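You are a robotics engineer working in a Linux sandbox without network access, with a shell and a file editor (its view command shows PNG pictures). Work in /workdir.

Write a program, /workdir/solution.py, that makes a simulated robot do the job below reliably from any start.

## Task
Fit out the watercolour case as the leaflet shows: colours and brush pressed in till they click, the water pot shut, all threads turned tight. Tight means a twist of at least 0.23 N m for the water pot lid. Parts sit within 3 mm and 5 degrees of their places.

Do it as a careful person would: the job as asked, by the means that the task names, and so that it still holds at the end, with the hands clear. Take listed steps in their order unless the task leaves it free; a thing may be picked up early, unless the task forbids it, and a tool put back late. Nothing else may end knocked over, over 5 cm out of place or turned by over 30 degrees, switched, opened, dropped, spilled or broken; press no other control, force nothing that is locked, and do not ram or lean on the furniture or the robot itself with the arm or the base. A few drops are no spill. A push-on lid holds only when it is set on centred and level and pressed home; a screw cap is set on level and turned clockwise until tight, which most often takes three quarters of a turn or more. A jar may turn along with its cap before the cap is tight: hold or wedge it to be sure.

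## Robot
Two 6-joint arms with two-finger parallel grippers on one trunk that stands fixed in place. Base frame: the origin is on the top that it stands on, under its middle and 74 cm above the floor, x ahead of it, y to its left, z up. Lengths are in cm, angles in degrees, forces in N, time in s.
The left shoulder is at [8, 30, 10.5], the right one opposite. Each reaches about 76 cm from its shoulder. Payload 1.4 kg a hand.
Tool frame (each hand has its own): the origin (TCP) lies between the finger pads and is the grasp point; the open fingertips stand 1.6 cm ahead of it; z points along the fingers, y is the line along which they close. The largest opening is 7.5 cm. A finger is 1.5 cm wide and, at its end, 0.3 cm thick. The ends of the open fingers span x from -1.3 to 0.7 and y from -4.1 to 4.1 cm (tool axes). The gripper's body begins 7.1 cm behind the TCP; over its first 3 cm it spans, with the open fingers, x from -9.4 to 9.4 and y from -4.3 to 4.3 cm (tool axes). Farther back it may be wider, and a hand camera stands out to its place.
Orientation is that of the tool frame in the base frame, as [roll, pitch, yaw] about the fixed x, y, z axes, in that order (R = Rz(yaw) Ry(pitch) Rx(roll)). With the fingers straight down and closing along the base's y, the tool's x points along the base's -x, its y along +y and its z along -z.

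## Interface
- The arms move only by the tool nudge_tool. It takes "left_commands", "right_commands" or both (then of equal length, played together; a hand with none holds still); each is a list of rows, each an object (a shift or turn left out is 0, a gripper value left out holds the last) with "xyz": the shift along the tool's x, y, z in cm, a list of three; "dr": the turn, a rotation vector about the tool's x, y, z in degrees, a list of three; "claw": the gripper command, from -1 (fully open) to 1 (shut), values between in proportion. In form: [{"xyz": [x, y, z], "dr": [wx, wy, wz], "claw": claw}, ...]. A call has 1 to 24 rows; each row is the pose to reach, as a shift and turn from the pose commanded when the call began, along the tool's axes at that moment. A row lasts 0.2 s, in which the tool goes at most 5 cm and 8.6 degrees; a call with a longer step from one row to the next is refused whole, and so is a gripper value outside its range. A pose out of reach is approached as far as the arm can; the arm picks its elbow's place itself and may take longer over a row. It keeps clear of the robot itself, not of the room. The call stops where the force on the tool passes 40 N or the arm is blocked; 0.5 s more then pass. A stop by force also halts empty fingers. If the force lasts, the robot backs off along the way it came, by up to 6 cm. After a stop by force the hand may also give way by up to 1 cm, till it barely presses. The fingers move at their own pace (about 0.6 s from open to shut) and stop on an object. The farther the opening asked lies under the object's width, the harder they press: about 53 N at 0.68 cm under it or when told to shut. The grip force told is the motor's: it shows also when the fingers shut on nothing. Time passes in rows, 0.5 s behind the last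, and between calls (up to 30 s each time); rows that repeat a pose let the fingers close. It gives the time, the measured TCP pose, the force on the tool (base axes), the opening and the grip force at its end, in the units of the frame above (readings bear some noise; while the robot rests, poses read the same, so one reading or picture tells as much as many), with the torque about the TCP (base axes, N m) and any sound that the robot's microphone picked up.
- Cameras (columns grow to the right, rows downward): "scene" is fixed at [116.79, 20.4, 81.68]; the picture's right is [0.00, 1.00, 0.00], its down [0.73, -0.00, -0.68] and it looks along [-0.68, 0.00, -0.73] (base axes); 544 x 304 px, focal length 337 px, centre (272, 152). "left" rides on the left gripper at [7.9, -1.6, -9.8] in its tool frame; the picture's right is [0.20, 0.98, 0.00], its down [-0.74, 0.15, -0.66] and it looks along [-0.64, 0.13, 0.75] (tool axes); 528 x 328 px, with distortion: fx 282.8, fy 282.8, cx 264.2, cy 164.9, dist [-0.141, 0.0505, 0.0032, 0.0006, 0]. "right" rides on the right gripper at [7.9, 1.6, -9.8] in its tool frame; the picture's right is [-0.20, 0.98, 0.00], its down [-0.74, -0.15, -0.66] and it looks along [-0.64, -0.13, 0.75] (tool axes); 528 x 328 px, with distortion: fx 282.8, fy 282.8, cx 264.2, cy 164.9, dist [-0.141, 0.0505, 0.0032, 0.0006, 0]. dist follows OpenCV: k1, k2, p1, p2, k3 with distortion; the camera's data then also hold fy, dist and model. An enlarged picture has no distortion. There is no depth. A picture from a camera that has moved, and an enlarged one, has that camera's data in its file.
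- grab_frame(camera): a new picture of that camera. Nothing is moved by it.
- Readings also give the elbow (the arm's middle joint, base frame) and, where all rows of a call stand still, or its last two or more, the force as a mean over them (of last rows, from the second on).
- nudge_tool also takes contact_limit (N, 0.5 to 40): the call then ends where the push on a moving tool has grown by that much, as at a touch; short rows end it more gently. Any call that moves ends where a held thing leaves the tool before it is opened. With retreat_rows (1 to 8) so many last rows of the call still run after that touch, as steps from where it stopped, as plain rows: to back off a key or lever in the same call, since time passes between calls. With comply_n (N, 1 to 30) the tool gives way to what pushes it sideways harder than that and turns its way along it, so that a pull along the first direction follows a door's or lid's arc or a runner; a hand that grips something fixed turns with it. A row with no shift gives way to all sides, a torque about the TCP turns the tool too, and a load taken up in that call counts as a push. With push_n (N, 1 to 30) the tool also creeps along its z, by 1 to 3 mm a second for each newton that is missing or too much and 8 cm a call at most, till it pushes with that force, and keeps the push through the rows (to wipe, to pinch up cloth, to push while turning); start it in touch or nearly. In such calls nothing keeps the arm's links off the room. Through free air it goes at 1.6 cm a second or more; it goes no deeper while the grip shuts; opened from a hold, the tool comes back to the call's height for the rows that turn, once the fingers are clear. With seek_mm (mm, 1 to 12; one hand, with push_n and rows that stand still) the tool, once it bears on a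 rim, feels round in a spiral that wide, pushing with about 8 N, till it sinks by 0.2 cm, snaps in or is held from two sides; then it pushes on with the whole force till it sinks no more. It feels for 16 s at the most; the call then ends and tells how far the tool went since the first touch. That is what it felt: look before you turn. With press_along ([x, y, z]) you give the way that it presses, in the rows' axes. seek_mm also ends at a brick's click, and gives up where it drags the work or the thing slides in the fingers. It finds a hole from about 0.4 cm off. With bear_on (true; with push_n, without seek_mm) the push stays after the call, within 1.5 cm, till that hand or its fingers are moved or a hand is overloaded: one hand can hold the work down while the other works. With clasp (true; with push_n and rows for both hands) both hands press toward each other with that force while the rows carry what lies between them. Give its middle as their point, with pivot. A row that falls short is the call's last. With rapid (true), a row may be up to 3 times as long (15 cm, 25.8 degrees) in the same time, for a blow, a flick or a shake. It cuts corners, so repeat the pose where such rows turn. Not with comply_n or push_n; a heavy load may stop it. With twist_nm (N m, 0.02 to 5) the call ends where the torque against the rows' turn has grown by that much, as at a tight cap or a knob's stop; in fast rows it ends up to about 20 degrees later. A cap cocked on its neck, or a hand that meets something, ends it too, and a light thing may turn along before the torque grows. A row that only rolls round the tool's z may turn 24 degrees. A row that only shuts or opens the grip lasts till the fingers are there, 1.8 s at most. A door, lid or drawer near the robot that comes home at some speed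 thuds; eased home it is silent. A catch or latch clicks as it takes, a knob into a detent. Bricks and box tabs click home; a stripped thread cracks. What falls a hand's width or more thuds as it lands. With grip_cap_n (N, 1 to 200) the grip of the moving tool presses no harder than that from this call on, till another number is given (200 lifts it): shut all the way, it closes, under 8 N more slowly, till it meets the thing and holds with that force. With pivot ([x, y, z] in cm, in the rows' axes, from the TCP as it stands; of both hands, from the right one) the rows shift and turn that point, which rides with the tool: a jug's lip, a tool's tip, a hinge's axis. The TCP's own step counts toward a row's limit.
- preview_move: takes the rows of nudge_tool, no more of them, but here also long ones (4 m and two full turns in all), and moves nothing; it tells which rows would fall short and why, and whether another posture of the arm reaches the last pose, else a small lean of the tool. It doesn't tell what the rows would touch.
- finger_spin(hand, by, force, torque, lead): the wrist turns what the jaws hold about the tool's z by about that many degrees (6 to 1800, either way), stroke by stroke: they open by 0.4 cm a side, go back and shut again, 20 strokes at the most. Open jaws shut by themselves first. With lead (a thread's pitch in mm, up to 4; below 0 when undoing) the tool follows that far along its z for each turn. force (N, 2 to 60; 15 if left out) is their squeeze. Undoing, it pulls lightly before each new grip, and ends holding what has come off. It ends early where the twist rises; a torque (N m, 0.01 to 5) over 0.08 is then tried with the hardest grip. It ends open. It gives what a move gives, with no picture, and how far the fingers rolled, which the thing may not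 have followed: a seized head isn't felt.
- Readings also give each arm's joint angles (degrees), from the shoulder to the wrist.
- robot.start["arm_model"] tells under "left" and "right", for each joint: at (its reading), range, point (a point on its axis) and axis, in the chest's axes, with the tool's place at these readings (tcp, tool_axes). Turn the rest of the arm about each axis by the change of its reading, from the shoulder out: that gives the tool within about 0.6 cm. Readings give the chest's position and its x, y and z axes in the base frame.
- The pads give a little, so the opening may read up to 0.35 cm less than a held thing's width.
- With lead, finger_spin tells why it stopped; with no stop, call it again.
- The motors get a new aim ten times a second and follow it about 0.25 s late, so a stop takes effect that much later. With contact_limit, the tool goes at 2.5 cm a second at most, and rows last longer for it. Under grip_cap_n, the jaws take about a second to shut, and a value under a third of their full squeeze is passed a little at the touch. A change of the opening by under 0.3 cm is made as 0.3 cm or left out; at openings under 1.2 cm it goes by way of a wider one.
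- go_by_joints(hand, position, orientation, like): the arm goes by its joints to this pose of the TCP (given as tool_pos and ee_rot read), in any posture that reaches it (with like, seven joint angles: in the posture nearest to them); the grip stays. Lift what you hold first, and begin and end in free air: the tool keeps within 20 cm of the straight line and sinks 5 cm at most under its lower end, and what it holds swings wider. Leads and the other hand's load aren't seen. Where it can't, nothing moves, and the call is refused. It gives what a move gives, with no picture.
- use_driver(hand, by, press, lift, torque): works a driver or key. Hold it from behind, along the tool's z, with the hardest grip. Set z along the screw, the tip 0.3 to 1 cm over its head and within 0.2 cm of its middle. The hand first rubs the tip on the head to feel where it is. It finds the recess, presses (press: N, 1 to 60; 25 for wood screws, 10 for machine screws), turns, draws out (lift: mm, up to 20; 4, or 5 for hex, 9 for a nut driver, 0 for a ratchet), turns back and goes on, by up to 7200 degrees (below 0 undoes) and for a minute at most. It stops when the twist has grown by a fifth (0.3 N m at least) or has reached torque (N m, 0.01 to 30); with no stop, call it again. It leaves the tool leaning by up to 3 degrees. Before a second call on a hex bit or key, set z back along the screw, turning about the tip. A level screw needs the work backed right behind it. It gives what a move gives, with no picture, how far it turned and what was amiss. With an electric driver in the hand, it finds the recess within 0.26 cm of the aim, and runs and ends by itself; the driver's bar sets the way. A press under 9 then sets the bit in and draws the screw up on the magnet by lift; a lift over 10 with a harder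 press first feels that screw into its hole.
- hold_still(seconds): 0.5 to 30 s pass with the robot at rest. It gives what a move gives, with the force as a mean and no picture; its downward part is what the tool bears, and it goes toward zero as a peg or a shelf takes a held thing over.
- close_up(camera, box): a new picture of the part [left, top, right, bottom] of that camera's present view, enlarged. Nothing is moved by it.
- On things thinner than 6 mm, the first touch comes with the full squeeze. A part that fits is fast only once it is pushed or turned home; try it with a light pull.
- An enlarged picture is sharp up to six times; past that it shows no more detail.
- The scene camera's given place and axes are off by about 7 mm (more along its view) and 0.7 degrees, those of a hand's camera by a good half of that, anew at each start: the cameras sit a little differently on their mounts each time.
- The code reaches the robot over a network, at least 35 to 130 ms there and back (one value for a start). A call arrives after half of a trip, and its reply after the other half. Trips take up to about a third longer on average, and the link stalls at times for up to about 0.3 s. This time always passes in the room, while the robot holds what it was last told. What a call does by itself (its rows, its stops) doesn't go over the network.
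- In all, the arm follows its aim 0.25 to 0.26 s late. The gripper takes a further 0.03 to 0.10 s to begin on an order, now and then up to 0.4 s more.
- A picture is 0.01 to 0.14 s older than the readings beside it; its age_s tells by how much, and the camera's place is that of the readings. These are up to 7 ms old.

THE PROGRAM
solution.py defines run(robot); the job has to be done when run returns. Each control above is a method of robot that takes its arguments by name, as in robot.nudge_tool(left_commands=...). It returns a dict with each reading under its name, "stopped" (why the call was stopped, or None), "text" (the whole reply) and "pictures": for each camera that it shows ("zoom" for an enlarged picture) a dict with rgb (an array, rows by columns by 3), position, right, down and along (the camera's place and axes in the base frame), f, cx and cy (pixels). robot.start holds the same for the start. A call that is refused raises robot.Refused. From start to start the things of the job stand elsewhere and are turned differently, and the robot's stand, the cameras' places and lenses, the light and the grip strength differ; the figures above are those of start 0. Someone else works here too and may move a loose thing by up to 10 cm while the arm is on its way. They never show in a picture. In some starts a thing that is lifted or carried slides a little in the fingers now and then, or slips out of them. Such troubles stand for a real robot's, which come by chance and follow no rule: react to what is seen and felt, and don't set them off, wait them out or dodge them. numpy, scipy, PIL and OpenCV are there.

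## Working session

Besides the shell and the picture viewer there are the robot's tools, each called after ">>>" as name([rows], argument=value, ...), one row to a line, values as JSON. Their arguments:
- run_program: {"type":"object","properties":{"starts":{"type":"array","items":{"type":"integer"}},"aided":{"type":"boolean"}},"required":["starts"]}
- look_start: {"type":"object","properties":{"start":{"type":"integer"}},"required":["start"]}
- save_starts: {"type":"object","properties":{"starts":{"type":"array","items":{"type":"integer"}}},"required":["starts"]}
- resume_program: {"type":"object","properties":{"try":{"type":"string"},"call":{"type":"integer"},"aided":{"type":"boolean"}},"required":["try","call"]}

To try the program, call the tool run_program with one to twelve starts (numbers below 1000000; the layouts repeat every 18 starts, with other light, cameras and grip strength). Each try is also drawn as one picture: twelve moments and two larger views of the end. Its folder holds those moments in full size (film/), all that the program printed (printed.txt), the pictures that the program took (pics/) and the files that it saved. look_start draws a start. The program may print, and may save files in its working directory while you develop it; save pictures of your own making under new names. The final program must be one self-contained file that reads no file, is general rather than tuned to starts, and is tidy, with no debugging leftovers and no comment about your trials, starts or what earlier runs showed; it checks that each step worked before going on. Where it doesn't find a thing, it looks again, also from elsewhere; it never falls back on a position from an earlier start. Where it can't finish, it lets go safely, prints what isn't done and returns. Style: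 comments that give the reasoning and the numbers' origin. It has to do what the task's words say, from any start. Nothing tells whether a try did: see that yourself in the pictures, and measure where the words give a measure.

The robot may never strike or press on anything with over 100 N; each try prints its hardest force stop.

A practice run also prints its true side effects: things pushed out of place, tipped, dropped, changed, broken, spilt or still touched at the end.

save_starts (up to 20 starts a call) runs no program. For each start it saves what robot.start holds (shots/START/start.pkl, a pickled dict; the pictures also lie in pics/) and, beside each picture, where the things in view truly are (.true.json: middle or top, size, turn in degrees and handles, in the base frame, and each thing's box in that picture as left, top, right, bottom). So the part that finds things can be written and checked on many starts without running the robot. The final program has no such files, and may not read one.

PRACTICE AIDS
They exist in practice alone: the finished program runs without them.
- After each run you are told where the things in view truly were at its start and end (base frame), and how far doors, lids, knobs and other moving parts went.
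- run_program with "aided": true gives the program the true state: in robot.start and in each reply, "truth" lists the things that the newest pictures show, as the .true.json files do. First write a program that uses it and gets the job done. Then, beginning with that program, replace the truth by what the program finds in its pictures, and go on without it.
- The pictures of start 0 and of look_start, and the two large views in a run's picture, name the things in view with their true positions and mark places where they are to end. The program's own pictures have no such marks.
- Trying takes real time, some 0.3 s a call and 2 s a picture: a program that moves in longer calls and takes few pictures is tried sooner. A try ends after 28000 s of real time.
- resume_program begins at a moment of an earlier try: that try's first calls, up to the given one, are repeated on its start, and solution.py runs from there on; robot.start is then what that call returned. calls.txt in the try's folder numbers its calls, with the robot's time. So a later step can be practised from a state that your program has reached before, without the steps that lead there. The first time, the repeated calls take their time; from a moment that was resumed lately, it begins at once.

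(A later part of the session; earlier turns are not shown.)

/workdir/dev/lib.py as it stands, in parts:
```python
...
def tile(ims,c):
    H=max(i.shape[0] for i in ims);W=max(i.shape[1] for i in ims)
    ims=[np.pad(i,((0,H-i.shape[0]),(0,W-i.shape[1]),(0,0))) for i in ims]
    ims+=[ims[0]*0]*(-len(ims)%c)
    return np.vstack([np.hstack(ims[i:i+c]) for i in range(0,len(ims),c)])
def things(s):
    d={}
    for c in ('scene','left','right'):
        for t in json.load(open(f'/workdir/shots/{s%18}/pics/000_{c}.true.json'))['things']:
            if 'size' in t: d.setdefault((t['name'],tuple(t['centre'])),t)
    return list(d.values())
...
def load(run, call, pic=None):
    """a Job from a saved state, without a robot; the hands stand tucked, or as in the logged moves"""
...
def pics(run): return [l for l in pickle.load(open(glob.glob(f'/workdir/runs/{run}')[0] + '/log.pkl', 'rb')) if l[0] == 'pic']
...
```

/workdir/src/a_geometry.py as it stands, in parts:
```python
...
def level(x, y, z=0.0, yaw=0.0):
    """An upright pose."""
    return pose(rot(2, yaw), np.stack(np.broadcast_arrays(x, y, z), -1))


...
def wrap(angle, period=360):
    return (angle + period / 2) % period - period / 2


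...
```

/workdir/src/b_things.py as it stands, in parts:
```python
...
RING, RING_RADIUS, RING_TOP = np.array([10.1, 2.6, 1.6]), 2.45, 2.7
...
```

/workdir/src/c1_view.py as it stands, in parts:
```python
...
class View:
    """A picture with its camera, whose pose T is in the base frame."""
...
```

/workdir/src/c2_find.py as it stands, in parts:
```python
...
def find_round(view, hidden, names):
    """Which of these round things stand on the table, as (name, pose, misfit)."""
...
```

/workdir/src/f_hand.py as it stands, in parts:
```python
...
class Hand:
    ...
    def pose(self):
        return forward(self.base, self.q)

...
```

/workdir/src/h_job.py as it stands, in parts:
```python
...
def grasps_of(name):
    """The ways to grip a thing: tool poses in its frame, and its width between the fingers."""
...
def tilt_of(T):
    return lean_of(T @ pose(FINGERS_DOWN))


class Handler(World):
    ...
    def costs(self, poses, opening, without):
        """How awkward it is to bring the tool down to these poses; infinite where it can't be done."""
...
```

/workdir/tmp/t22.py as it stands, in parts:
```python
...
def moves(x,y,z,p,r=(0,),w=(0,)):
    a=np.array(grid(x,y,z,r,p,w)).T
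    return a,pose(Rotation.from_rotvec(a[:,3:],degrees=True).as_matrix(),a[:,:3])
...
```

View /workdir/runs/038_start1/film.png

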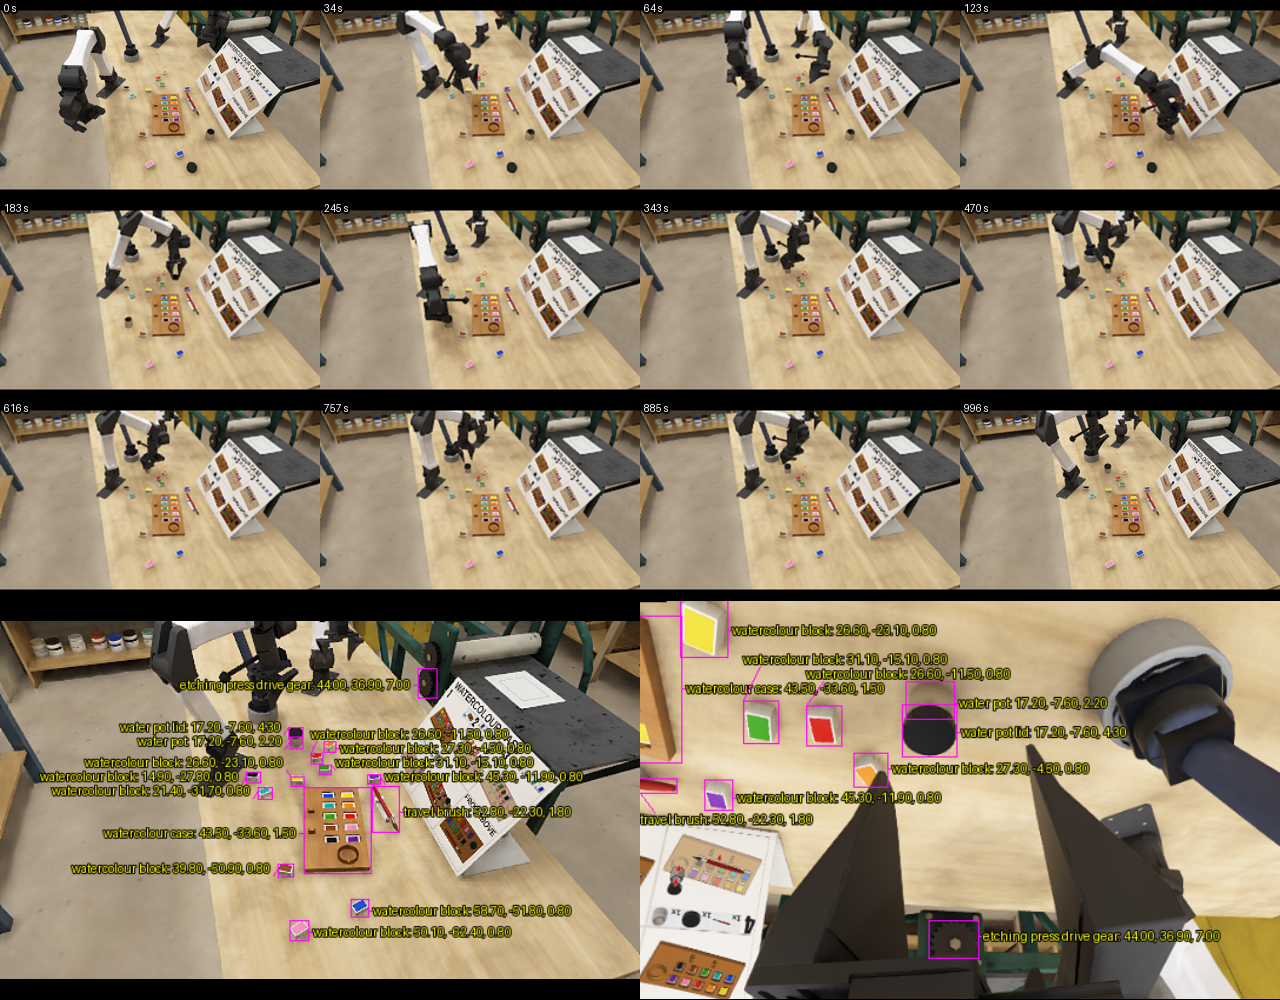

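```bash
cd /workdir && cat > tmp/q1.py <<'E'
from dev.lib import *
P=pics('038*')
last=None
for p in P:
    if p[10]:
        d={t['name']:t for t in p[10]}
        if 'water pot lid' in d and 'water pot' in d and p[9]<400:
            l,q=d['water pot lid'],d['water pot']
            print('%.0f'%p[9],p[4],p[8],l['centre'],q['centre'],l.get('turn'),q.get('turn'), wrap(l['turn']-q['turn']) if 'turn' in l and 'turn' in q else (l,q))
w=load('038*',802)
print(w.things['shut pot'][:3,3], w.things['case'][:3,3], w.held)
name='shut pot'
G,widths=grasps_of(name)
seats=level(*RING, np.arange(0, 360, 30))
c=w.costs((w.things['case']@seats[:2,None]@G).reshape(-1,4,4),widths.min()+w.RELEASE,[name])
t=np.resize(tilt_of(G),len(c))
print([(int(round(a)),int((c[np.abs(t-a)<1]<np.inf).sum())) for a in np.unique(t.round())])
E
./py tmp/q1.py
```

```text
10 survey None [65.6, -55.1, 0.7] [67.0, -37.1, 2.2] None None ({'name': 'water pot lid', 'centre': [65.6, -55.1, 0.7], 'size': [4.2, 4.2, 1.4], 'yaw': 152.0, 'tilt': 0, 'foot_top_z': [0.0, 1.4]}, {'name': 'water pot', 'centre': [67.0, -37.1, 2.2], 'size': [4.0, 4.0, 4.4], 'yaw': -19.0, 'tilt': 0, 'foot_top_z': [0.0, 4.4]})
14 survey None [65.6, -55.1, 0.7] [67.0, -37.1, 2.2] None None ({'name': 'water pot lid', 'centre': [65.6, -55.1, 0.7], 'size': [4.2, 4.2, 1.4], 'yaw': 152.0, 'tilt': 0, 'foot_top_z': [0.0, 1.4]}, {'name': 'water pot', 'centre': [67.0, -37.1, 2.2], 'size': [4.0, 4.0, 4.4], 'yaw': -19.0, 'tilt': 0, 'foot_top_z': [0.0, 4.4]})
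17 survey None [65.6, -55.1, 0.7] [67.0, -37.1, 2.2] None None ({'name': 'water pot lid', 'centre': [65.6, -55.1, 0.7], 'size': [4.2, 4.2, 1.4], 'yaw': 152.0, 'tilt': 0, 'foot_top_z': [0.0, 1.4]}, {'name': 'water pot', 'centre': [67.0, -37.1, 2.2], 'size': [4.0, 4.0, 4.4], 'yaw': -19.0, 'tilt': 0, 'foot_top_z': [0.0, 4.4]})
21 survey None [65.6, -55.1, 0.7] [67.0, -37.1, 2.2] None None ({'name': 'water pot lid', 'centre': [65.6, -55.1, 0.7], 'size': [4.2, 4.2, 1.4], 'yaw': 152.0, 'tilt': 0, 'foot_top_z': [0.0, 1.4]}, {'name': 'water pot', 'centre': [67.0, -37.1, 2.2], 'size': [4.0, 4.0, 4.4], 'yaw': -19.0, 'tilt': 0, 'foot_top_z': [0.0, 4.4]})
31 survey None [65.6, -55.1, 0.7] [67.0, -37.1, 2.2] None None ({'name': 'water pot lid', 'centre': [65.6, -55.1, 0.7], 'size': [4.2, 4.2, 1.4], 'yaw': 152.0, 'tilt': 0, 'foot_top_z': [0.0, 1.4]}, {'name': 'water pot', 'centre': [67.0, -37.1, 2.2], 'size': [4.0, 4.0, 4.4], 'yaw': -19.0, 'tilt': 0, 'foot_top_z': [0.0, 4.4]})
35 survey None [65.6, -55.1, 0.7] [67.0, -37.1, 2.2] None None ({'name': 'water pot lid', 'centre': [65.6, -55.1, 0.7], 'size': [4.2, 4.2, 1.4], 'yaw': 152.0, 'tilt': 0, 'foot_top_z': [0.0, 1.4]}, {'name': 'water pot', 'centre': [67.0, -37.1, 2.2], 'size': [4.0, 4.0, 4.4], 'yaw': -19.0, 'tilt': 0, 'foot_top_z': [0.0, 4.4]})
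39 survey None [65.6, -55.1, 0.7] [67.0, -37.1, 2.2] None None ({'name': 'water pot lid', 'centre': [65.6, -55.1, 0.7], 'size': [4.2, 4.2, 1.4], 'yaw': 152.0, 'tilt': 0, 'foot_top_z': [0.0, 1.4]}, {'name': 'water pot', 'centre': [67.0, -37.1, 2.2], 'size': [4.0, 4.0, 4.4], 'yaw': -19.0, 'tilt': 0, 'foot_top_z': [0.0, 4.4]})
53 ready_other_hand None [65.6, -55.1, 0.7] [67.0, -37.1, 2.2] None None ({'name': 'water pot lid', 'centre': [65.6, -55.1, 0.7], 'size': [4.2, 4.2, 1.4], 'yaw': 152.0, 'tilt': 0, 'foot_top_z': [0.0, 1.4]}, {'name': 'water pot', 'centre': [67.0, -37.1, 2.2], 'size': [4.0, 4.0, 4.4], 'yaw': -19.0, 'tilt': 0, 'foot_top_z': [0.0, 4.4]})
56 ready_other_hand None [65.6, -55.1, 0.7] [67.0, -37.1, 2.2] None None ({'name': 'water pot lid', 'centre': [65.6, -55.1, 0.7], 'size': [4.2, 4.2, 1.4], 'yaw': 152.0, 'tilt': 0, 'foot_top_z': [0.0, 1.4]}, {'name': 'water pot', 'centre': [67.0, -37.1, 2.2], 'size': [4.0, 4.0, 4.4], 'yaw': -19.0, 'tilt': 0, 'foot_top_z': [0.0, 4.4]})
60 ready_other_hand None [65.6, -55.1, 0.7] [67.0, -37.1, 2.2] None None ({'name': 'water pot lid', 'centre': [65.6, -55.1, 0.7], 'size': [4.2, 4.2, 1.4], 'yaw': 152.0, 'tilt': 0, 'foot_top_z': [0.0, 1.4]}, {'name': 'water pot', 'centre': [67.0, -37.1, 2.2], 'size': [4.0, 4.0, 4.4], 'yaw': -19.0, 'tilt': 0, 'foot_top_z': [0.0, 4.4]})
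65 ready_other_hand None [65.6, -55.1, 0.7] [67.0, -37.1, 2.2] None None ({'name': 'water pot lid', 'centre': [65.6, -55.1, 0.7], 'size': [4.2, 4.2, 1.4], 'yaw': 152.0, 'tilt': 0, 'foot_top_z': [0.0, 1.4]}, {'name': 'water pot', 'centre': [67.0, -37.1, 2.2], 'size': [4.0, 4.0, 4.4], 'yaw': -19.0, 'tilt': 0, 'foot_top_z': [0.0, 4.4]})
69 ready_other_hand None [65.6, -55.1, 0.7] [67.0, -37.1, 2.2] None None ({'name': 'water pot lid', 'centre': [65.6, -55.1, 0.7], 'size': [4.2, 4.2, 1.4], 'yaw': 152.0, 'tilt': 0, 'foot_top_z': [0.0, 1.4]}, {'name': 'water pot', 'centre': [67.0, -37.1, 2.2], 'size': [4.0, 4.0, 4.4], 'yaw': -19.0, 'tilt': 0, 'foot_top_z': [0.0, 4.4]})
78 ready_other_hand None [65.6, -55.1, 0.7] [67.0, -37.1, 2.2] None None ({'name': 'water pot lid', 'centre': [65.6, -55.1, 0.7], 'size': [4.2, 4.2, 1.4], 'yaw': 152.0, 'tilt': 0, 'foot_top_z': [0.0, 1.4]}, {'name': 'water pot', 'centre': [67.0, -37.1, 2.2], 'size': [4.0, 4.0, 4.4], 'yaw': -19.0, 'tilt': 0, 'foot_top_z': [0.0, 4.4]})
82 ready_other_hand None [65.6, -55.1, 0.7] [67.0, -37.1, 2.2] None None ({'name': 'water pot lid', 'centre': [65.6, -55.1, 0.7], 'size': [4.2, 4.2, 1.4], 'yaw': 152.0, 'tilt': 0, 'foot_top_z': [0.0, 1.4]}, {'name': 'water pot', 'centre': [67.0, -37.1, 2.2], 'size': [4.0, 4.0, 4.4], 'yaw': -19.0, 'tilt': 0, 'foot_top_z': [0.0, 4.4]})
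86 ready_other_hand None [65.6, -55.1, 0.7] [67.0, -37.1, 2.2] None None ({'name': 'water pot lid', 'centre': [65.6, -55.1, 0.7], 'size': [4.2, 4.2, 1.4], 'yaw': 152.0, 'tilt': 0, 'foot_top_z': [0.0, 1.4]}, {'name': 'water pot', 'centre': [67.0, -37.1, 2.2], 'size': [4.0, 4.0, 4.4], 'yaw': -19.0, 'tilt': 0, 'foot_top_z': [0.0, 4.4]})
90 ready_other_hand None [65.6, -55.1, 0.7] [67.0, -37.1, 2.2] None None ({'name': 'water pot lid', 'centre': [65.6, -55.1, 0.7], 'size': [4.2, 4.2, 1.4], 'yaw': 152.0, 'tilt': 0, 'foot_top_z': [0.0, 1.4]}, {'name': 'water pot', 'centre': [67.0, -37.1, 2.2], 'size': [4.0, 4.0, 4.4], 'yaw': -19.0, 'tilt': 0, 'foot_top_z': [0.0, 4.4]})
98 ready_other_hand None [65.6, -55.1, 0.7] [67.0, -37.1, 2.2] None None ({'name': 'water pot lid', 'centre': [65.6, -55.1, 0.7], 'size': [4.2, 4.2, 1.4], 'yaw': 152.0, 'tilt': 0, 'foot_top_z': [0.0, 1.4]}, {'name': 'water pot', 'centre': [67.0, -37.1, 2.2], 'size': [4.0, 4.0, 4.4], 'yaw': -19.0, 'tilt': 0, 'foot_top_z': [0.0, 4.4]})
101 screw_lid None [65.6, -55.1, 0.7] [67.0, -37.1, 2.2] None None ({'name': 'water pot lid', 'centre': [65.6, -55.1, 0.7], 'size': [4.2, 4.2, 1.4], 'yaw': 152.0, 'tilt': 0, 'foot_top_z': [0.0, 1.4]}, {'name': 'water pot', 'centre': [67.0, -37.1, 2.2], 'size': [4.0, 4.0, 4.4], 'yaw': -19.0, 'tilt': 0, 'foot_top_z': [0.0, 4.4]})
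116 screw_lid None [65.6, -55.1, 0.7] [67.0, -37.1, 2.2] None None ({'name': 'water pot lid', 'centre': [65.6, -55.1, 0.7], 'size': [4.2, 4.2, 1.4], 'yaw': 152.0, 'tilt': 0, 'foot_top_z': [0.0, 1.4]}, {'name': 'water pot', 'centre': [67.0, -37.1, 2.2], 'size': [4.0, 4.0, 4.4], 'yaw': -19.0, 'tilt': 0, 'foot_top_z': [0.0, 4.4]})
132 screw_lid pot [65.6, -55.1, 0.7] [30.0, -48.8, 5.9] None None ({'name': 'water pot lid', 'centre': [65.6, -55.1, 0.7], 'size': [4.2, 4.2, 1.4], 'yaw': 152.0, 'tilt': 0, 'foot_top_z': [0.0, 1.4]}, {'name': 'water pot', 'centre': [30.0, -48.8, 5.9], 'size': [4.0, 4.0, 4.4], 'yaw': 11.0, 'tilt': 1, 'foot_top_z': [3.7, 8.2]})
145 screw_lid None [65.6, -55.1, 0.7] [30.7, -48.7, 2.2] None None ({'name': 'water pot lid', 'centre': [65.6, -55.1, 0.7], 'size': [4.2, 4.2, 1.4], 'yaw': 152.0, 'tilt': 0, 'foot_top_z': [0.0, 1.4]}, {'name': 'water pot', 'centre': [30.7, -48.7, 2.2], 'size': [4.0, 4.0, 4.4], 'yaw': 11.0, 'tilt': 0, 'foot_top_z': [0.0, 4.4]})
164 screw_lid None [61.2, -48.9, 0.7] [30.7, -48.7, 2.2] None None ({'name': 'water pot lid', 'centre': [61.2, -48.9, 0.7], 'size': [4.2, 4.2, 1.4], 'yaw': 164.0, 'tilt': 0, 'foot_top_z': [0.0, 1.4]}, {'name': 'water pot', 'centre': [30.7, -48.7, 2.2], 'size': [4.0, 4.0, 4.4], 'yaw': 11.0, 'tilt': 0, 'foot_top_z': [0.0, 4.4]})
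168 screw_lid None [61.2, -48.9, 0.7] [30.7, -48.7, 2.2] None None ({'name': 'water pot lid', 'centre': [61.2, -48.9, 0.7], 'size': [4.2, 4.2, 1.4], 'yaw': 164.0, 'tilt': 0, 'foot_top_z': [0.0, 1.4]}, {'name': 'water pot', 'centre': [30.7, -48.7, 2.2], 'size': [4.0, 4.0, 4.4], 'yaw': 11.0, 'tilt': 0, 'foot_top_z': [0.0, 4.4]})
182 screw_lid lid [36.6, -9.1, 4.2] [30.7, -48.7, 2.2] None None ({'name': 'water pot lid', 'centre': [36.6, -9.1, 4.2], 'size': [4.2, 4.2, 1.4], 'yaw': 105.0, 'tilt': 1, 'foot_top_z': [3.5, 5.0]}, {'name': 'water pot', 'centre': [30.7, -48.7, 2.2], 'size': [4.0, 4.0, 4.4], 'yaw': 11.0, 'tilt': 0, 'foot_top_z': [0.0, 4.4]})
195 screw_lid None [36.7, -9.4, 0.7] [30.7, -48.7, 2.2] None None ({'name': 'water pot lid', 'centre': [36.7, -9.4, 0.7], 'size': [4.2, 4.2, 1.4], 'yaw': 104.0, 'tilt': 0, 'foot_top_z': [0.0, 1.4]}, {'name': 'water pot', 'centre': [30.7, -48.7, 2.2], 'size': [4.0, 4.0, 4.4], 'yaw': 11.0, 'tilt': 0, 'foot_top_z': [0.0, 4.4]})
201 screw_lid lid [37.6, -10.7, 12.3] [30.7, -48.7, 2.2] None None ({'name': 'water pot lid', 'centre': [37.6, -10.7, 12.3], 'size': [4.2, 4.2, 1.4], 'yaw': 110.0, 'tilt': 0, 'foot_top_z': [11.6, 13.0]}, {'name': 'water pot', 'centre': [30.7, -48.7, 2.2], 'size': [4.0, 4.0, 4.4], 'yaw': 11.0, 'tilt': 0, 'foot_top_z': [0.0, 4.4]})
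204 screw_lid lid [35.5, -17.6, 14.8] [30.7, -48.7, 2.2] None None ({'name': 'water pot lid', 'centre': [35.5, -17.6, 14.8], 'size': [4.2, 4.2, 1.4], 'yaw': 50.0, 'tilt': 15, 'foot_top_z': [13.4, 16.2]}, {'name': 'water pot', 'centre': [30.7, -48.7, 2.2], 'size': [4.0, 4.0, 4.4], 'yaw': 11.0, 'tilt': 0, 'foot_top_z': [0.0, 4.4]})
209 screw_lid lid [30.1, -48.5, 12.1] [30.7, -48.7, 2.2] None None ({'name': 'water pot lid', 'centre': [30.1, -48.5, 12.1], 'size': [4.2, 4.2, 1.4], 'yaw': 40.0, 'tilt': 1, 'foot_top_z': [11.3, 12.8]}, {'name': 'water pot', 'centre': [30.7, -48.7, 2.2], 'size': [4.0, 4.0, 4.4], 'yaw': 11.0, 'tilt': 0, 'foot_top_z': [0.0, 4.4]})
210 screw_lid lid [30.9, -48.8, 6.6] [30.7, -48.7, 2.2] None None ({'name': 'water pot lid', 'centre': [30.9, -48.8, 6.6], 'size': [4.2, 4.2, 1.4], 'yaw': 40.0, 'tilt': 2, 'foot_top_z': [5.8, 7.4]}, {'name': 'water pot', 'centre': [30.7, -48.7, 2.2], 'size': [4.0, 4.0, 4.4], 'yaw': 11.0, 'tilt': 0, 'foot_top_z': [0.0, 4.4]})
291 screw_lid lid [29.6, -47.2, 12.3] [29.6, -47.2, 10.2] None None ({'name': 'water pot lid', 'centre': [29.6, -47.2, 12.3], 'size': [4.2, 4.2, 1.4], 'yaw': -78.0, 'tilt': 1, 'foot_top_z': [11.6, 13.1]}, {'name': 'water pot', 'centre': [29.6, -47.2, 10.2], 'size': [4.0, 4.0, 4.4], 'yaw': 50.0, 'tilt': 1, 'foot_top_z': [8.0, 12.5]})
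304 tighten shut pot [22.2, -17.3, 18.6] [23.1, -16.7, 16.8] None None ({'name': 'water pot lid', 'centre': [22.2, -17.3, 18.6], 'size': [4.2, 4.2, 1.4], 'yaw': 149.0, 'tilt': 29, 'foot_top_z': [16.7, 20.6]}, {'name': 'water pot', 'centre': [23.1, -16.7, 16.8], 'size': [4.0, 4.0, 4.4], 'yaw': -78.0, 'tilt': 29, 'foot_top_z': [13.6, 20.0]})
326 seat_pot shut pot [16.9, -7.6, 8.2] [17.0, -7.7, 6.1] None None ({'name': 'water pot lid', 'centre': [16.9, -7.6, 8.2], 'size': [4.2, 4.2, 1.4], 'yaw': -149.0, 'tilt': 2, 'foot_top_z': [7.4, 9.0]}, {'name': 'water pot', 'centre': [17.0, -7.7, 6.1], 'size': [4.0, 4.0, 4.4], 'yaw': -4.0, 'tilt': 2, 'foot_top_z': [3.8, 8.4]})
340 seat_pot None [17.0, -7.7, 4.3] [17.0, -7.7, 2.2] None None ({'name': 'water pot lid', 'centre': [17.0, -7.7, 4.3], 'size': [4.2, 4.2, 1.4], 'yaw': -149.0, 'tilt': 0, 'foot_top_z': [3.6, 5.0]}, {'name': 'water pot', 'centre': [17.0, -7.7, 2.2], 'size': [4.0, 4.0, 4.4], 'yaw': -4.0, 'tilt': 0, 'foot_top_z': [0.0, 4.4]})
347 seat_pot shut pot [17.0, -7.4, 8.4] [17.0, -7.4, 6.3] None None ({'name': 'water pot lid', 'centre': [17.0, -7.4, 8.4], 'size': [4.2, 4.2, 1.4], 'yaw': -149.0, 'tilt': 0, 'foot_top_z': [7.7, 9.1]}, {'name': 'water pot', 'centre': [17.0, -7.4, 6.3], 'size': [4.0, 4.0, 4.4], 'yaw': -5.0, 'tilt': 0, 'foot_top_z': [4.1, 8.5]})
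354 seat_pot None [16.9, -7.4, 4.3] [16.9, -7.4, 2.2] None None ({'name': 'water pot lid', 'centre': [16.9, -7.4, 4.3], 'size': [4.2, 4.2, 1.4], 'yaw': -149.0, 'tilt': 0, 'foot_top_z': [3.6, 5.0]}, {'name': 'water pot', 'centre': [16.9, -7.4, 2.2], 'size': [4.0, 4.0, 4.4], 'yaw': -4.0, 'tilt': 0, 'foot_top_z': [0.0, 4.4]})
360 seat_pot shut pot [16.9, -7.5, 8.3] [16.9, -7.5, 6.2] None None ({'name': 'water pot lid', 'centre': [16.9, -7.5, 8.3], 'size': [4.2, 4.2, 1.4], 'yaw': -149.0, 'tilt': 0, 'foot_top_z': [7.6, 9.0]}, {'name': 'water pot', 'centre': [16.9, -7.5, 6.2], 'size': [4.0, 4.0, 4.4], 'yaw': -4.0, 'tilt': 0, 'foot_top_z': [4.0, 8.4]})
372 seat_pot None [17.0, -7.4, 4.3] [17.0, -7.4, 2.2] None None ({'name': 'water pot lid', 'centre': [17.0, -7.4, 4.3], 'size': [4.2, 4.2, 1.4], 'yaw': -149.0, 'tilt': 0, 'foot_top_z': [3.6, 5.0]}, {'name': 'water pot', 'centre': [17.0, -7.4, 2.2], 'size': [4.0, 4.0, 4.4], 'yaw': -4.0, 'tilt': 0, 'foot_top_z': [0.0, 4.4]})
378 seat_pot shut pot [17.0, -7.3, 8.4] [17.0, -7.3, 6.3] None None ({'name': 'water pot lid', 'centre': [17.0, -7.3, 8.4], 'size': [4.2, 4.2, 1.4], 'yaw': -149.0, 'tilt': 0, 'foot_top_z': [7.7, 9.1]}, {'name': 'water pot', 'centre': [17.0, -7.3, 6.3], 'size': [4.0, 4.0, 4.4], 'yaw': -4.0, 'tilt': 0, 'foot_top_z': [4.1, 8.5]})
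391 seat_pot None [17.1, -7.7, 4.3] [17.1, -7.7, 2.2] None None ({'name': 'water pot lid', 'centre': [17.1, -7.7, 4.3], 'size': [4.2, 4.2, 1.4], 'yaw': -149.0, 'tilt': 0, 'foot_top_z': [3.6, 5.0]}, {'name': 'water pot', 'centre': [17.1, -7.7, 2.2], 'size': [4.0, 4.0, 4.4], 'yaw': -4.0, 'tilt': 0, 'foot_top_z': [0.0, 4.4]})
398 seat_pot shut pot [17.0, -7.3, 8.2] [17.0, -7.3, 6.1] None None ({'name': 'water pot lid', 'centre': [17.0, -7.3, 8.2], 'size': [4.2, 4.2, 1.4], 'yaw': -150.0, 'tilt': 0, 'foot_top_z': [7.5, 8.9]}, {'name': 'water pot', 'centre': [17.0, -7.3, 6.1], 'size': [4.0, 4.0, 4.4], 'yaw': -5.0, 'tilt': 0, 'foot_top_z': [3.9, 8.3]})
[16.89 -7.7   0.  ] [ 43.48 -33.71   0.01] None
[(0, 0), (5, 4), (10, 4), (15, 22), (20, 26), (25, 26), (30, 20), (35, 22), (40, 22), (45, 22), (50, 22), (55, 22)]
```

```bash
cd /workdir && cat > tmp/q2.py <<'E'
from dev.lib import *
P=pics('038*')
ims=[]
for p in P:
    if 160<p[9]<211:
        print('%.0f'%p[9],p[8],{n:p[5][n][:3,3] for n in ('pot','lid') if n in p[5]})
        if p[9]>180 and p[9]<205: 
            v=View(p[1]); ims.append(v.rgb); print('    ',[(n,T[:3,3],round(m,2)) for n,T,m in find_round(v,lambda p:False,['lid','pot'])])
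wr(tile(ims,2))
M=pickle.load(open('runs/038_start1/moves.pkl','rb'))
w=load('038*',69)
for m in M:
    if 98<m['t']<125:
        w.hand.read=m['read']; w.hand.sense=m['sense']; print('%.1f'%m['t'],m['by'],m['read'],m['miss'],w.hand.pose[:3,3])
E
./py tmp/q2.py; cat src/c2_find.py | sed -n 1,315p
```

```text
164 None {'pot': array([ 30.49, -49.05,   0.  ]), 'lid': array([ 60.42, -44.36,   0.  ])}
168 None {'pot': array([ 30.49, -49.05,   0.  ]), 'lid': array([ 61.54, -48.92,   0.  ])}
182 lid {'pot': array([ 30.49, -49.05,   0.  ])}
     []
195 None {'pot': array([ 30.49, -49.05,   0.  ]), 'lid': array([36.66, -9.33,  0.  ])}
     [('pot', array([ 37.55, -10.84,   0.  ]), np.float64(0.47))]
201 lid {'pot': array([ 37.55, -10.84,   0.  ])}
     []
204 lid {}
     []
209 lid {'pot': array([ 30.39, -48.8 ,   0.  ])}
210 lid {'pot': array([ 30.89, -48.93,   0.  ])}
101.4 travel [-11.01  48.58  44.26  59.61  -0.63  84.68] [ 0.18  0.32 -0.81  0.34 -0.03 -0.02] [ 63.02 -36.89  11.96]
105.1 travel [-4.3 53.5 48.  36.4  8.9  5.9] [ 0.02 -0.66  0.48 -0.29  0.04 -0.16] [ 66.66 -36.91   7.  ]
106.2 move [-4.35 53.13 50.57 34.2   8.86  5.46] [ 0.   -0.57  0.37 -0.46  0.    0.29] [ 66.56 -36.91   5.98]
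107.1 move [-4.43 52.23 51.16 33.34  8.74  6.16] [ 0.    0.33 -0.22  0.41  0.   -0.2 ] [ 66.74 -36.85   6.73]
108.1 move [-4.42 52.66 50.59 33.76  8.77  5.62] [0.   0.08 0.26 0.22 0.   0.13] [ 66.81 -36.89   6.75]
109.0 move [-4.4  52.48 52.75 33.82  8.75  6.12] [ 0.    0.26 -1.81  0.17  0.   -0.16] [ 66.08 -36.82   5.53]
112.6 move [-4.44 53.75 41.49 44.32  8.77  6.14] [ 0.   -0.26  0.34 -0.53  0.    0.  ] [ 65.93 -36.78   9.26]
116.2 travel [-11.28  49.22  43.36  60.29  -1.07  84.4 ] [ 0.19  0.3  -1.26  0.3   0.21  0.28] [ 63.06 -36.76  11.66]
122.7 travel [-6.83 52.4  49.26 36.19 -3.4  -6.62] [-0.02 -0.08  0.26 -0.63 -0.27 -0.13] [ 66.43 -37.08   7.37]
123.8 move [-6.89 51.85 52.19 32.96 -4.05 -7.  ] [ 0.    0.21 -0.27  0.03  0.38  0.26] [ 66.52 -36.91   6.49]


# The paints as the cameras show them beside a white of 255.
PAINTS = np.array([[252, 240, 50], [250, 158, 32], [228, 42, 32], [251, 168, 210], [121, 53, 174],
                   [42, 87, 217], [32, 190, 194], [71, 165, 42], [155, 86, 38], [42, 38, 38]], float)


def unlikeness(rgb, white):
    """How far colours are from each of the ten paints; about 1 for a fair match. The hue counts
    most, as the exposure is only known roughly."""
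    a, b = np.nan_to_num(rgb, nan=255.0)[..., None, :] * (255 / white) + 25, PAINTS + 25
    top, paint_top = a.max(-1, keepdims=True), b.max(-1, keepdims=True)
    return ((a / top - b / paint_top) ** 2).sum(-1) / 0.2 ** 2 + (np.log(top / paint_top)[..., 0] / 0.3) ** 2


def well_colours(filled):
    """Where the colour of each well lies in the case's frame, and its size."""
    return (np.array([WELLS[c] + UP * (BLOCK[2] - SNAP) * (c in filled) for c in COLOURS]),
            np.array([PAINT if c in filled else LABEL for c in COLOURS]))


def find_case(view, guess, reach, turn, filled=()):
    """Search round the guess for the pattern of the ten wells' colours on the brown board. Gives
    the best pose and its score, to which each colour that is there adds about 0.7."""
    step, pad = 0.4, 36  # cells of a top view; no part of the board lies over 36 cells from its middle
    cells = int(reach / step)
    span = step * np.arange(-cells - pad, cells + pad + 1)
    x, y = np.meshgrid(span + guess[0, 3], span + guess[1, 3], indexing="ij")
    spots = well_colours(filled)[0]
    white = np.percentile(view.rgb.max(2), 97)
    tops = {z: view.sample(view.pixels(np.stack([x, y, 0 * x + z], -1))).astype(np.float32) for z in set(spots[:, 2])}
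    planes = {z: np.exp(-unlikeness(top, white) / 2).astype(np.float32) for z, top in tops.items()}
    # A colour counts by how much it stands out from its surroundings, so plain wood gives nothing.
    maps = [planes[z][..., k] for k, z in enumerate(spots[:, 2])]
    maps = [np.maximum(cv2.blur(m, (3, 3)) - cv2.blur(m, (11, 11)), 0) ** 0.5 for m in maps]
    # The bare board adds up to 1.5; its green is 0.6 of its red, that of the table 0.8.
    red, green, blue = np.moveaxis(np.nan_to_num(tops[min(tops)]), -1, 0)
    bare = [(x, y, 0) for x in (-11, -7, 0, 7, 11) for y in (-6, -4)] + [(x, y, 0) for x in (7, 12) for y in (-1, 6.4)]
    brown = cv2.blur(((green < 0.7 * red) & (green > 0.4 * red) & (blue < 0.8 * green) & (red > 50)).astype(np.float32), (3, 3))
    spots, maps = np.r_[spots, bare], maps + [brown * 1.5 / len(bare)] * len(bare)
    best, n = (guess, -1), 2 * cells + 1
    for yaw in yaw_of(guess) + np.arange(-turn, turn + 0.1, 2.5):
        offsets = np.round(spots @ rot(2, yaw).T / step).astype(int) + pad
        total = sum(m[i:i + n, j:j + n] for m, (i, j, _) in zip(maps, offsets))
        i, j = np.unravel_index(total.argmax(), total.shape)
        if total[i, j] > best[1]:
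            best = level(x[i + pad, 0], y[0, j + pad], 0, yaw), total[i, j]
    return best


def rectangle(size, counts=(5, 7)):
    """Points on the sides of a level rectangle, clear of its corners, and the sides' normals."""
    points, normals = [], []
    for axis, count in ((1, counts[0]), (0, counts[1])):
        for sign, along in itertools.product((-1, 1), np.linspace(-0.78, 0.78, count)):
            normals.append(np.eye(3)[axis] * sign)
            points.append((normals[-1] + np.eye(3)[1 - axis] * along) * np.r_[size, 0] / 2)
    return np.array(points), np.array(normals)


def across_outline(view, T, points, tangents, inside):
    """The pixels of an outline's points (in the frame T), and its normals in the picture,
    which point away from the points inside."""
    at = view.pixels(carry(T, points))
    along = view.pixels(carry(T, points + 0.01 * tangents)) - at
    across = np.c_[-along[:, 1], along[:, 0]] / (norm(along, axis=1)[:, None] + 1e-9)
    return at, across * np.sign(((at - view.pixels(carry(T, inside))) * across).sum(1))[:, None]


def scan(view, at, across, reach, inner, outer, image=None):
    """Look across an outline for the step from the colour inner toward the colour outer. Gives
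    the pixels found, and which of them can be trusted."""
    steps = np.arange(-np.ceil(reach) - 3, np.ceil(reach) + 3.1, 0.5)
    colours = view.sample(at[:, None] + across[:, None] * steps[:, None], image)
    shape = (len(at), colours.shape[2])
    inner, contrast = np.broadcast_to(inner, shape), np.broadcast_to(np.subtract(outer, inner), shape)
    size = np.maximum(norm(contrast, axis=1), 1)[:, None]
    mix = ((colours - inner[:, None]) * contrast[:, None]).sum(2) / size ** 2
    slope = np.nan_to_num(gaussian_filter1d(mix, 1.3, axis=1, order=1))
    # Of several steps the right one has the inner colour just behind it.
    behind = np.nan_to_num(norm(colours - inner[:, None], axis=2) / size, nan=9)
    behind = np.minimum(np.roll(behind, 4, axis=1), np.roll(behind, 6, axis=1))
    rows, k = np.arange(len(at)), (slope * (behind < 0.33))[:, 6:-6].argmax(1) + 6
    before, peak, after = slope[rows, k - 1], slope[rows, k], slope[rows, k + 1]
    offset = steps[k] + 0.25 * (after - before) / np.maximum(2 * peak - before - after, 1e-6)
    rise = np.max([mix[rows, k + d] for d in (2, 3, 4, 5)], axis=0)
    good = (peak > 0.045) & (peak >= np.maximum(before, after)) & (behind[rows, k] < 0.33) & (rise > 0.5)
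    return at + across * np.clip(offset, -reach - 1, reach + 1)[:, None], good


class Fit:
    """A thing's pose T, fitted to the edges of a picture; share is the part of its outline that
    was found where it should be."""

    def __init__(self, view, T, edges, spread, reach, slack=1.0):
        """edges(T, reach) gives outline points in the thing's frame, their normals in the picture
        and what scan found. spread is how far T may be off (shifts and turns in its own frame),
        reach the same in pixels, and slack how many pixels the outline's shape may be off."""
        # A seventh unknown: blur moves an edge toward its dark side, by 0.35 pixels or so.
        spread, x = np.r_[np.maximum(spread, 1e-4), 0.12], np.zeros(7)
        self.T, self.share = T, 0.0
        for window in np.maximum((reach, reach / 2, 0, 0), slack + np.array([1.5, 1.5, 1.5, 0.5])):
            points, across, found, good = edges(self.T, window)
            self.agree = np.zeros(len(good), bool)
            if good.sum() < 6:
                return

            def misses(x):
                at = view.pixels(carry(T @ twist(x * spread), points[good]))
                return ((at - found[good]) * across[good]).sum(1) - 0.35 + x[6] * spread[6]

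            # Gauss-Newton, with less weight on edges that lie far from the outline.
            for _ in range(4):
                r = misses(x)
                J = np.array([misses(x + 0.01 * e) - r for e in np.eye(7)]).T / 0.01
                soft = max(0.3 * slack, 1.5 * np.median(np.abs(r)))
                weight = 1 / (1 + (r / soft) ** 2) / (2 * soft) ** 2
                H = J.T @ (J * weight[:, None])
                x = x - np.linalg.solve(H + np.eye(7), J.T @ (weight * r) + x)
            self.T = T @ twist(x * spread)
        r = np.abs(misses(x))
        self.agree[good] = r < slack
        self.share, self.error, self.strain = self.agree.mean(), np.median(r), norm(x)
        self.covariance = (inv(H + np.eye(7)) * np.outer(spread, spread))[:6, :6]


def colour_within(view, T, centre, size):
    x, y = grid(np.linspace(-0.25, 0.25, 3) * size[0], np.linspace(-0.3, 0.3, 5) * size[1])
    colours = view.sample(view.pixels(carry(T, centre + np.c_[x, y, 0 * x])))
    return np.median(np.nan_to_num(colours, nan=128), axis=0)


def white_round(view, T, centre, size):
    """The colour of the white rim, 0.15 cm wide, round a patch of paint."""
    points = np.concatenate([rectangle(size + k)[0] for k in (0.05, 0.15, 0.25)]) + centre
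    colours = np.nan_to_num(view.sample(view.pixels(carry(T, points))))
    return np.maximum(colours[np.argsort(-colours.min(1))[2:14]].mean(0), 1)


def fit_patches(view, T, centres, sizes, spread, reach):
    """Fit the outlines of white-rimmed patches of colour that lie level in the frame T."""
    sides = [rectangle(size) for size in sizes]
    points = np.concatenate([p + centre for (p, _), centre in zip(sides, centres)])
    normals, count = np.concatenate([n for _, n in sides]), len(sides[0][0])

    def edges(T, window):
        inner = np.array([colour_within(view, T, c, s) for c, s in zip(centres, sizes)])
        white = np.max([white_round(view, T, c, s) for c, s in zip(centres, sizes)], axis=0)
        at, across = across_outline(view, T, points, np.cross(UP, normals), points - 0.1 * normals)
        return points, across, *scan(view, at, across, window, np.repeat(inner, count, 0), white)

    return Fit(view, T, edges, spread, reach)


def fit_block(view, T, spread, reach):
    return fit_patches(view, T, [UP * BLOCK[2]], [PAINT], spread, reach)


def paint_of(view, T):
    """How unlike each of the ten paints the top of the block at T is."""
    return unlikeness(*(f(view, T, UP * BLOCK[2], PAINT) for f in (colour_within, white_round)))


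# What is dark about the lid (all of it) and the pot (its mouth): circles, as (radius, height).
DARK = {"lid": [(LID_RADIUS, 0.0), (LID_RADIUS, LID_HEIGHT)], "pot": [(MOUTH_RADIUS, POT_HEIGHT)],
        "shut pot": [(LID_RADIUS, LID_SHUT), (LID_RADIUS, LID_SHUT + LID_HEIGHT)]}


def silhouette(view, T, name):
    """The points of the dark circles that lie on their common outline, and the outline's area."""
    spokes = heading(np.arange(0, 360, 10))
    points = np.concatenate([radius * spokes + UP * z for radius, z in DARK[name]])
    at = view.pixels(carry(T, points)).astype(np.float32)
    hull = cv2.convexHull(at, returnPoints=False)[:, 0]
    return points[hull], cv2.contourArea(at[hull])


def fit_round(view, T, name, spread, reach):
    middle = UP * np.mean([z for _, z in DARK[name]])
    red = view.rgb[..., :1]  # wood, metal and white are all bright in red

    def edges(T, window):
        points = silhouette(view, T, name)[0]
        at, across = across_outline(view, T, points, np.cross(UP, points), 0 * points + middle)
        inner = np.median(np.nan_to_num(view.sample(view.pixels(carry(T, (points + middle) / 2)), red)))
        return points, across, *scan(view, at, across, window, [inner], [2 * inner + 50], red)

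    # The pot's rim, 0.2 cm wide, shines in some places and is dark in others.
    return Fit(view, T, edges, spread, reach, max(0.13 * view.scale(T[:3, 3]) * (name == "pot"), 1))


def redness(view):
    """Low for the brush's red handle, high for wood, white and dark things."""
    return 255 * (view.rgb[..., 1:2] + 12) / (view.rgb[..., :1] + 12)


def fit_brush(view, T, spread, reach):
    """Fit the red handle: its two long sides, where it is a plain cylinder, and both its ends."""
    image, axis = redness(view), UP * BRUSH_RADIUS
    along = np.outer(np.linspace(BRUSH_ENDS[0] + 2.8, HANDLE_END - 0.4, 16), [1, 0, 0]) + axis

    def edges(T, window):
        eye = carry(inv(T), view.eye)
        side = np.cross([1, 0, 0], eye - axis)
        side /= norm(side)
        front = np.cross(side, [1, 0, 0])
        # At each end the outline follows the rim's near half, or the far half if that end faces the camera.
        rim = [np.cos(a) * front + np.sin(a) * side for a in np.radians([-30, -15, 0, 15, 30])]
        ends = [(x * np.eye(3)[0] + axis + radius * np.array(rim) * far, x * 0.9)
                for x, radius, far in ((BRUSH_ENDS[0], 0.45, -1 if eye[0] < BRUSH_ENDS[0] else 1),
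                                       (HANDLE_END, BRUSH_RADIUS, 1))]
        points = np.concatenate([along + BRUSH_RADIUS * side, along - BRUSH_RADIUS * side] + [p for p, _ in ends])
        tangents = np.r_[np.tile([1, 0, 0], (32, 1)), np.tile(np.cross([1, 0, 0], rim), (2, 1))]
        inside = np.concatenate([along, along] + [p * [0, 1, 1] + [x, 0, 0] for p, x in ends])
        at, across = across_outline(view, T, points, tangents, inside)
        inner = np.percentile(np.nan_to_num(view.sample(view.pixels(carry(T, along)), image), nan=255), 20)
        return points, across, *scan(view, at, across, window, [inner], [inner + 110], image)

    return Fit(view, T, edges, spread, reach)


def spots(view, image, thresholds, height, areas):
    """Spots of an image that lie under a threshold: their outlines in pixels, and on the plane at
    this height, if their area there is in range."""
    for threshold in thresholds:
        contours, nesting = cv2.findContours((image < threshold).astype(np.uint8), cv2.RETR_CCOMP, cv2.CHAIN_APPROX_NONE)
        for contour, nest in zip(contours, nesting[0] if contours else ()):
            contour = contour[:, 0]
            if nest[3] >= 0 or not 14 < len(contour) < 900 or contour.min() == 0 or (contour == view.size - 1).any():
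                continue
            out = contour - contour.mean(0)  # a contour runs half a pixel inside the edge
            contour = (contour + 0.5 * out / np.maximum(norm(out, axis=1), 1)[:, None])[::len(out) // 60 + 1]
            flat = view.on_plane(contour, height)[:, :2].astype(np.float32)
            if areas[0] < cv2.contourArea(flat) < areas[1]:
                yield contour.astype(np.float32), flat


def grounded(view, T, height, ground=0.0):
    """The upright pose on the ground at which a thing's point of that height shows as it does at T."""
    top = view.on_plane(view.pixels(carry(T, UP * height)), ground + height)
    return level(top[0], top[1], ground, yaw_of(T))


def find_blocks(view, hidden):
    """The blocks that stand upright on the table, as (name, pose, misfit). hidden tells for a point
    whether something else is seen there."""
    found, tried = [], []
    for channel in (2, 1, 0):
        for _, flat in spots(view, view.rgb[..., channel], (50, 75, 100, 130, 165, 185, 205, 228), BLOCK[2], (3, 8)):
            centre, sides, angle = cv2.minAreaRect(flat)
            T = level(*centre, 0, angle + 90 * (sides[0] > sides[1]))
            if (np.abs(np.sort(sides) / PAINT - 1).max() > 0.3 or cv2.contourArea(flat) < 0.74 * np.prod(sides)
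                    or any(norm(T[:3, 3] - B[:3, 3]) < 1.5 for _, B, _ in found)
                    or sum(norm(T[:3, 3] - p) < 1 for p in tried) > 2 or hidden(carry(T, UP * BLOCK[2]))):
                continue
            tried.append(T[:3, 3])
            fit = fit_block(view, T, (1, 1, 0.02 * view.eye[2], 1, 1, 15), 3)
            paint = paint_of(view, fit.T)
            best, second = np.sort(paint)[:2]
            if fit.share >= 0.7 and best < 5:
                found.append((COLOURS[paint.argmin()], grounded(view, fit.T, BLOCK[2]), 0.3 * best + max(2.5 + best - second, 0)))
    return found


def find_round(view, hidden, names):
    """Which of these round things stand on the table, as (name, pose, misfit)."""
    found = []
    for contour, flat in spots(view, view.rgb.max(2), (45, 65, 90, 115), 1.0, (5, 45)):
        area, fits = cv2.contourArea(contour), []
        if area < 0.9 * cv2.contourArea(cv2.convexHull(contour)):
            continue
        for name in names:
            height = np.mean([z for _, z in DARK[name]])
            top = view.on_plane(np.array(cv2.minAreaRect(contour)[0]), height)
            T = level(top[0], top[1])
            if abs(np.log(area / silhouette(view, T, name)[1])) < 0.3 and not hidden(top):
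                fit = fit_round(view, T, name, (1, 1, 0.025 * view.eye[2], 0, 0, 0), 3)
                if fit.share > 0.75 and fit.strain < 5:
                    fits.append((name, grounded(view, fit.T, height), fit.error + 1 - fit.share + 0.05 * fit.strain))
        found += sorted(fits, key=lambda f: f[2])[:1]
    return found


def shows_hair(view, T):
    """Whether the brush's hair is where this pose puts it: brown, and darker than both its sides."""
    x, y = grid([6.8, 7.2, 7.6], [0, -1.3, 1.3])
    hair, left, right = view.sample(view.pixels(carry(T, np.c_[x, y, 0 * x + BRUSH_RADIUS]))).reshape(3, 3, 3).mean(0)
    return hair[0] > 1.3 * hair[2] and hair[1] < 0.75 * left[1] and hair[1] < 0.75 * right[1]


def find_brush(view, hidden, height):
    """The brush, if it lies this high, as (name, pose, misfit)."""
    found, length = [], HANDLE_END - BRUSH_ENDS[0]
    for _, flat in spots(view, redness(view)[..., 0], (90, 110, 130), height + BRUSH_RADIUS, (8, 32)):
        centre, sides, angle = cv2.minAreaRect(flat)
        if abs(max(sides) / length - 1) > 0.18 or min(sides) > 2.8 or hidden(np.r_[centre, height + BRUSH_RADIUS]):
            continue
        for turn in (0, 180):
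            T = level(*centre, height, angle + 90 * (sides[0] < sides[1]) + turn) @ level(-(HANDLE_END + BRUSH_ENDS[0]) / 2, 0)
            fit = fit_brush(view, T, (1, 1, 0.5, 0, 0.5, 5), 4)
            if fit.share > 0.6 and shows_hair(view, fit.T):
                found.append(("brush", grounded(view, fit.T, BRUSH_RADIUS, height), 1 - fit.share))
    return found


def find_foot_plates(view):
    """The shift in pixels that lays the outlines of the arms' dark foot plates onto the picture."""
    points, normals = rectangle(FOOT_PLATE, (4, 10))
    inner, outer = (view.pixels(np.concatenate([points + k * normals + at * [1, 1, 0] + 0.5 * UP for at in WAIST.values()]))
                    for k in (-0.7, 0.7))
    shifts = np.array(grid(*[np.arange(-16, 16.1, 0.5)] * 2)).T  # three times the camera's 0.7 degrees
    inner, outer = (view.sample(at + shifts[:, None]) for at in (inner, outer))
    wood = np.clip((outer[..., 0] - outer[..., 2]) / 40, 0, 1)
    score = np.nansum(np.clip(outer[..., 0] / (inner[..., 0] + 20) - 1, 0, 1) * wood, axis=1)
    return shifts[(score - (shifts ** 2).sum(1) / 100).argmax()]
```

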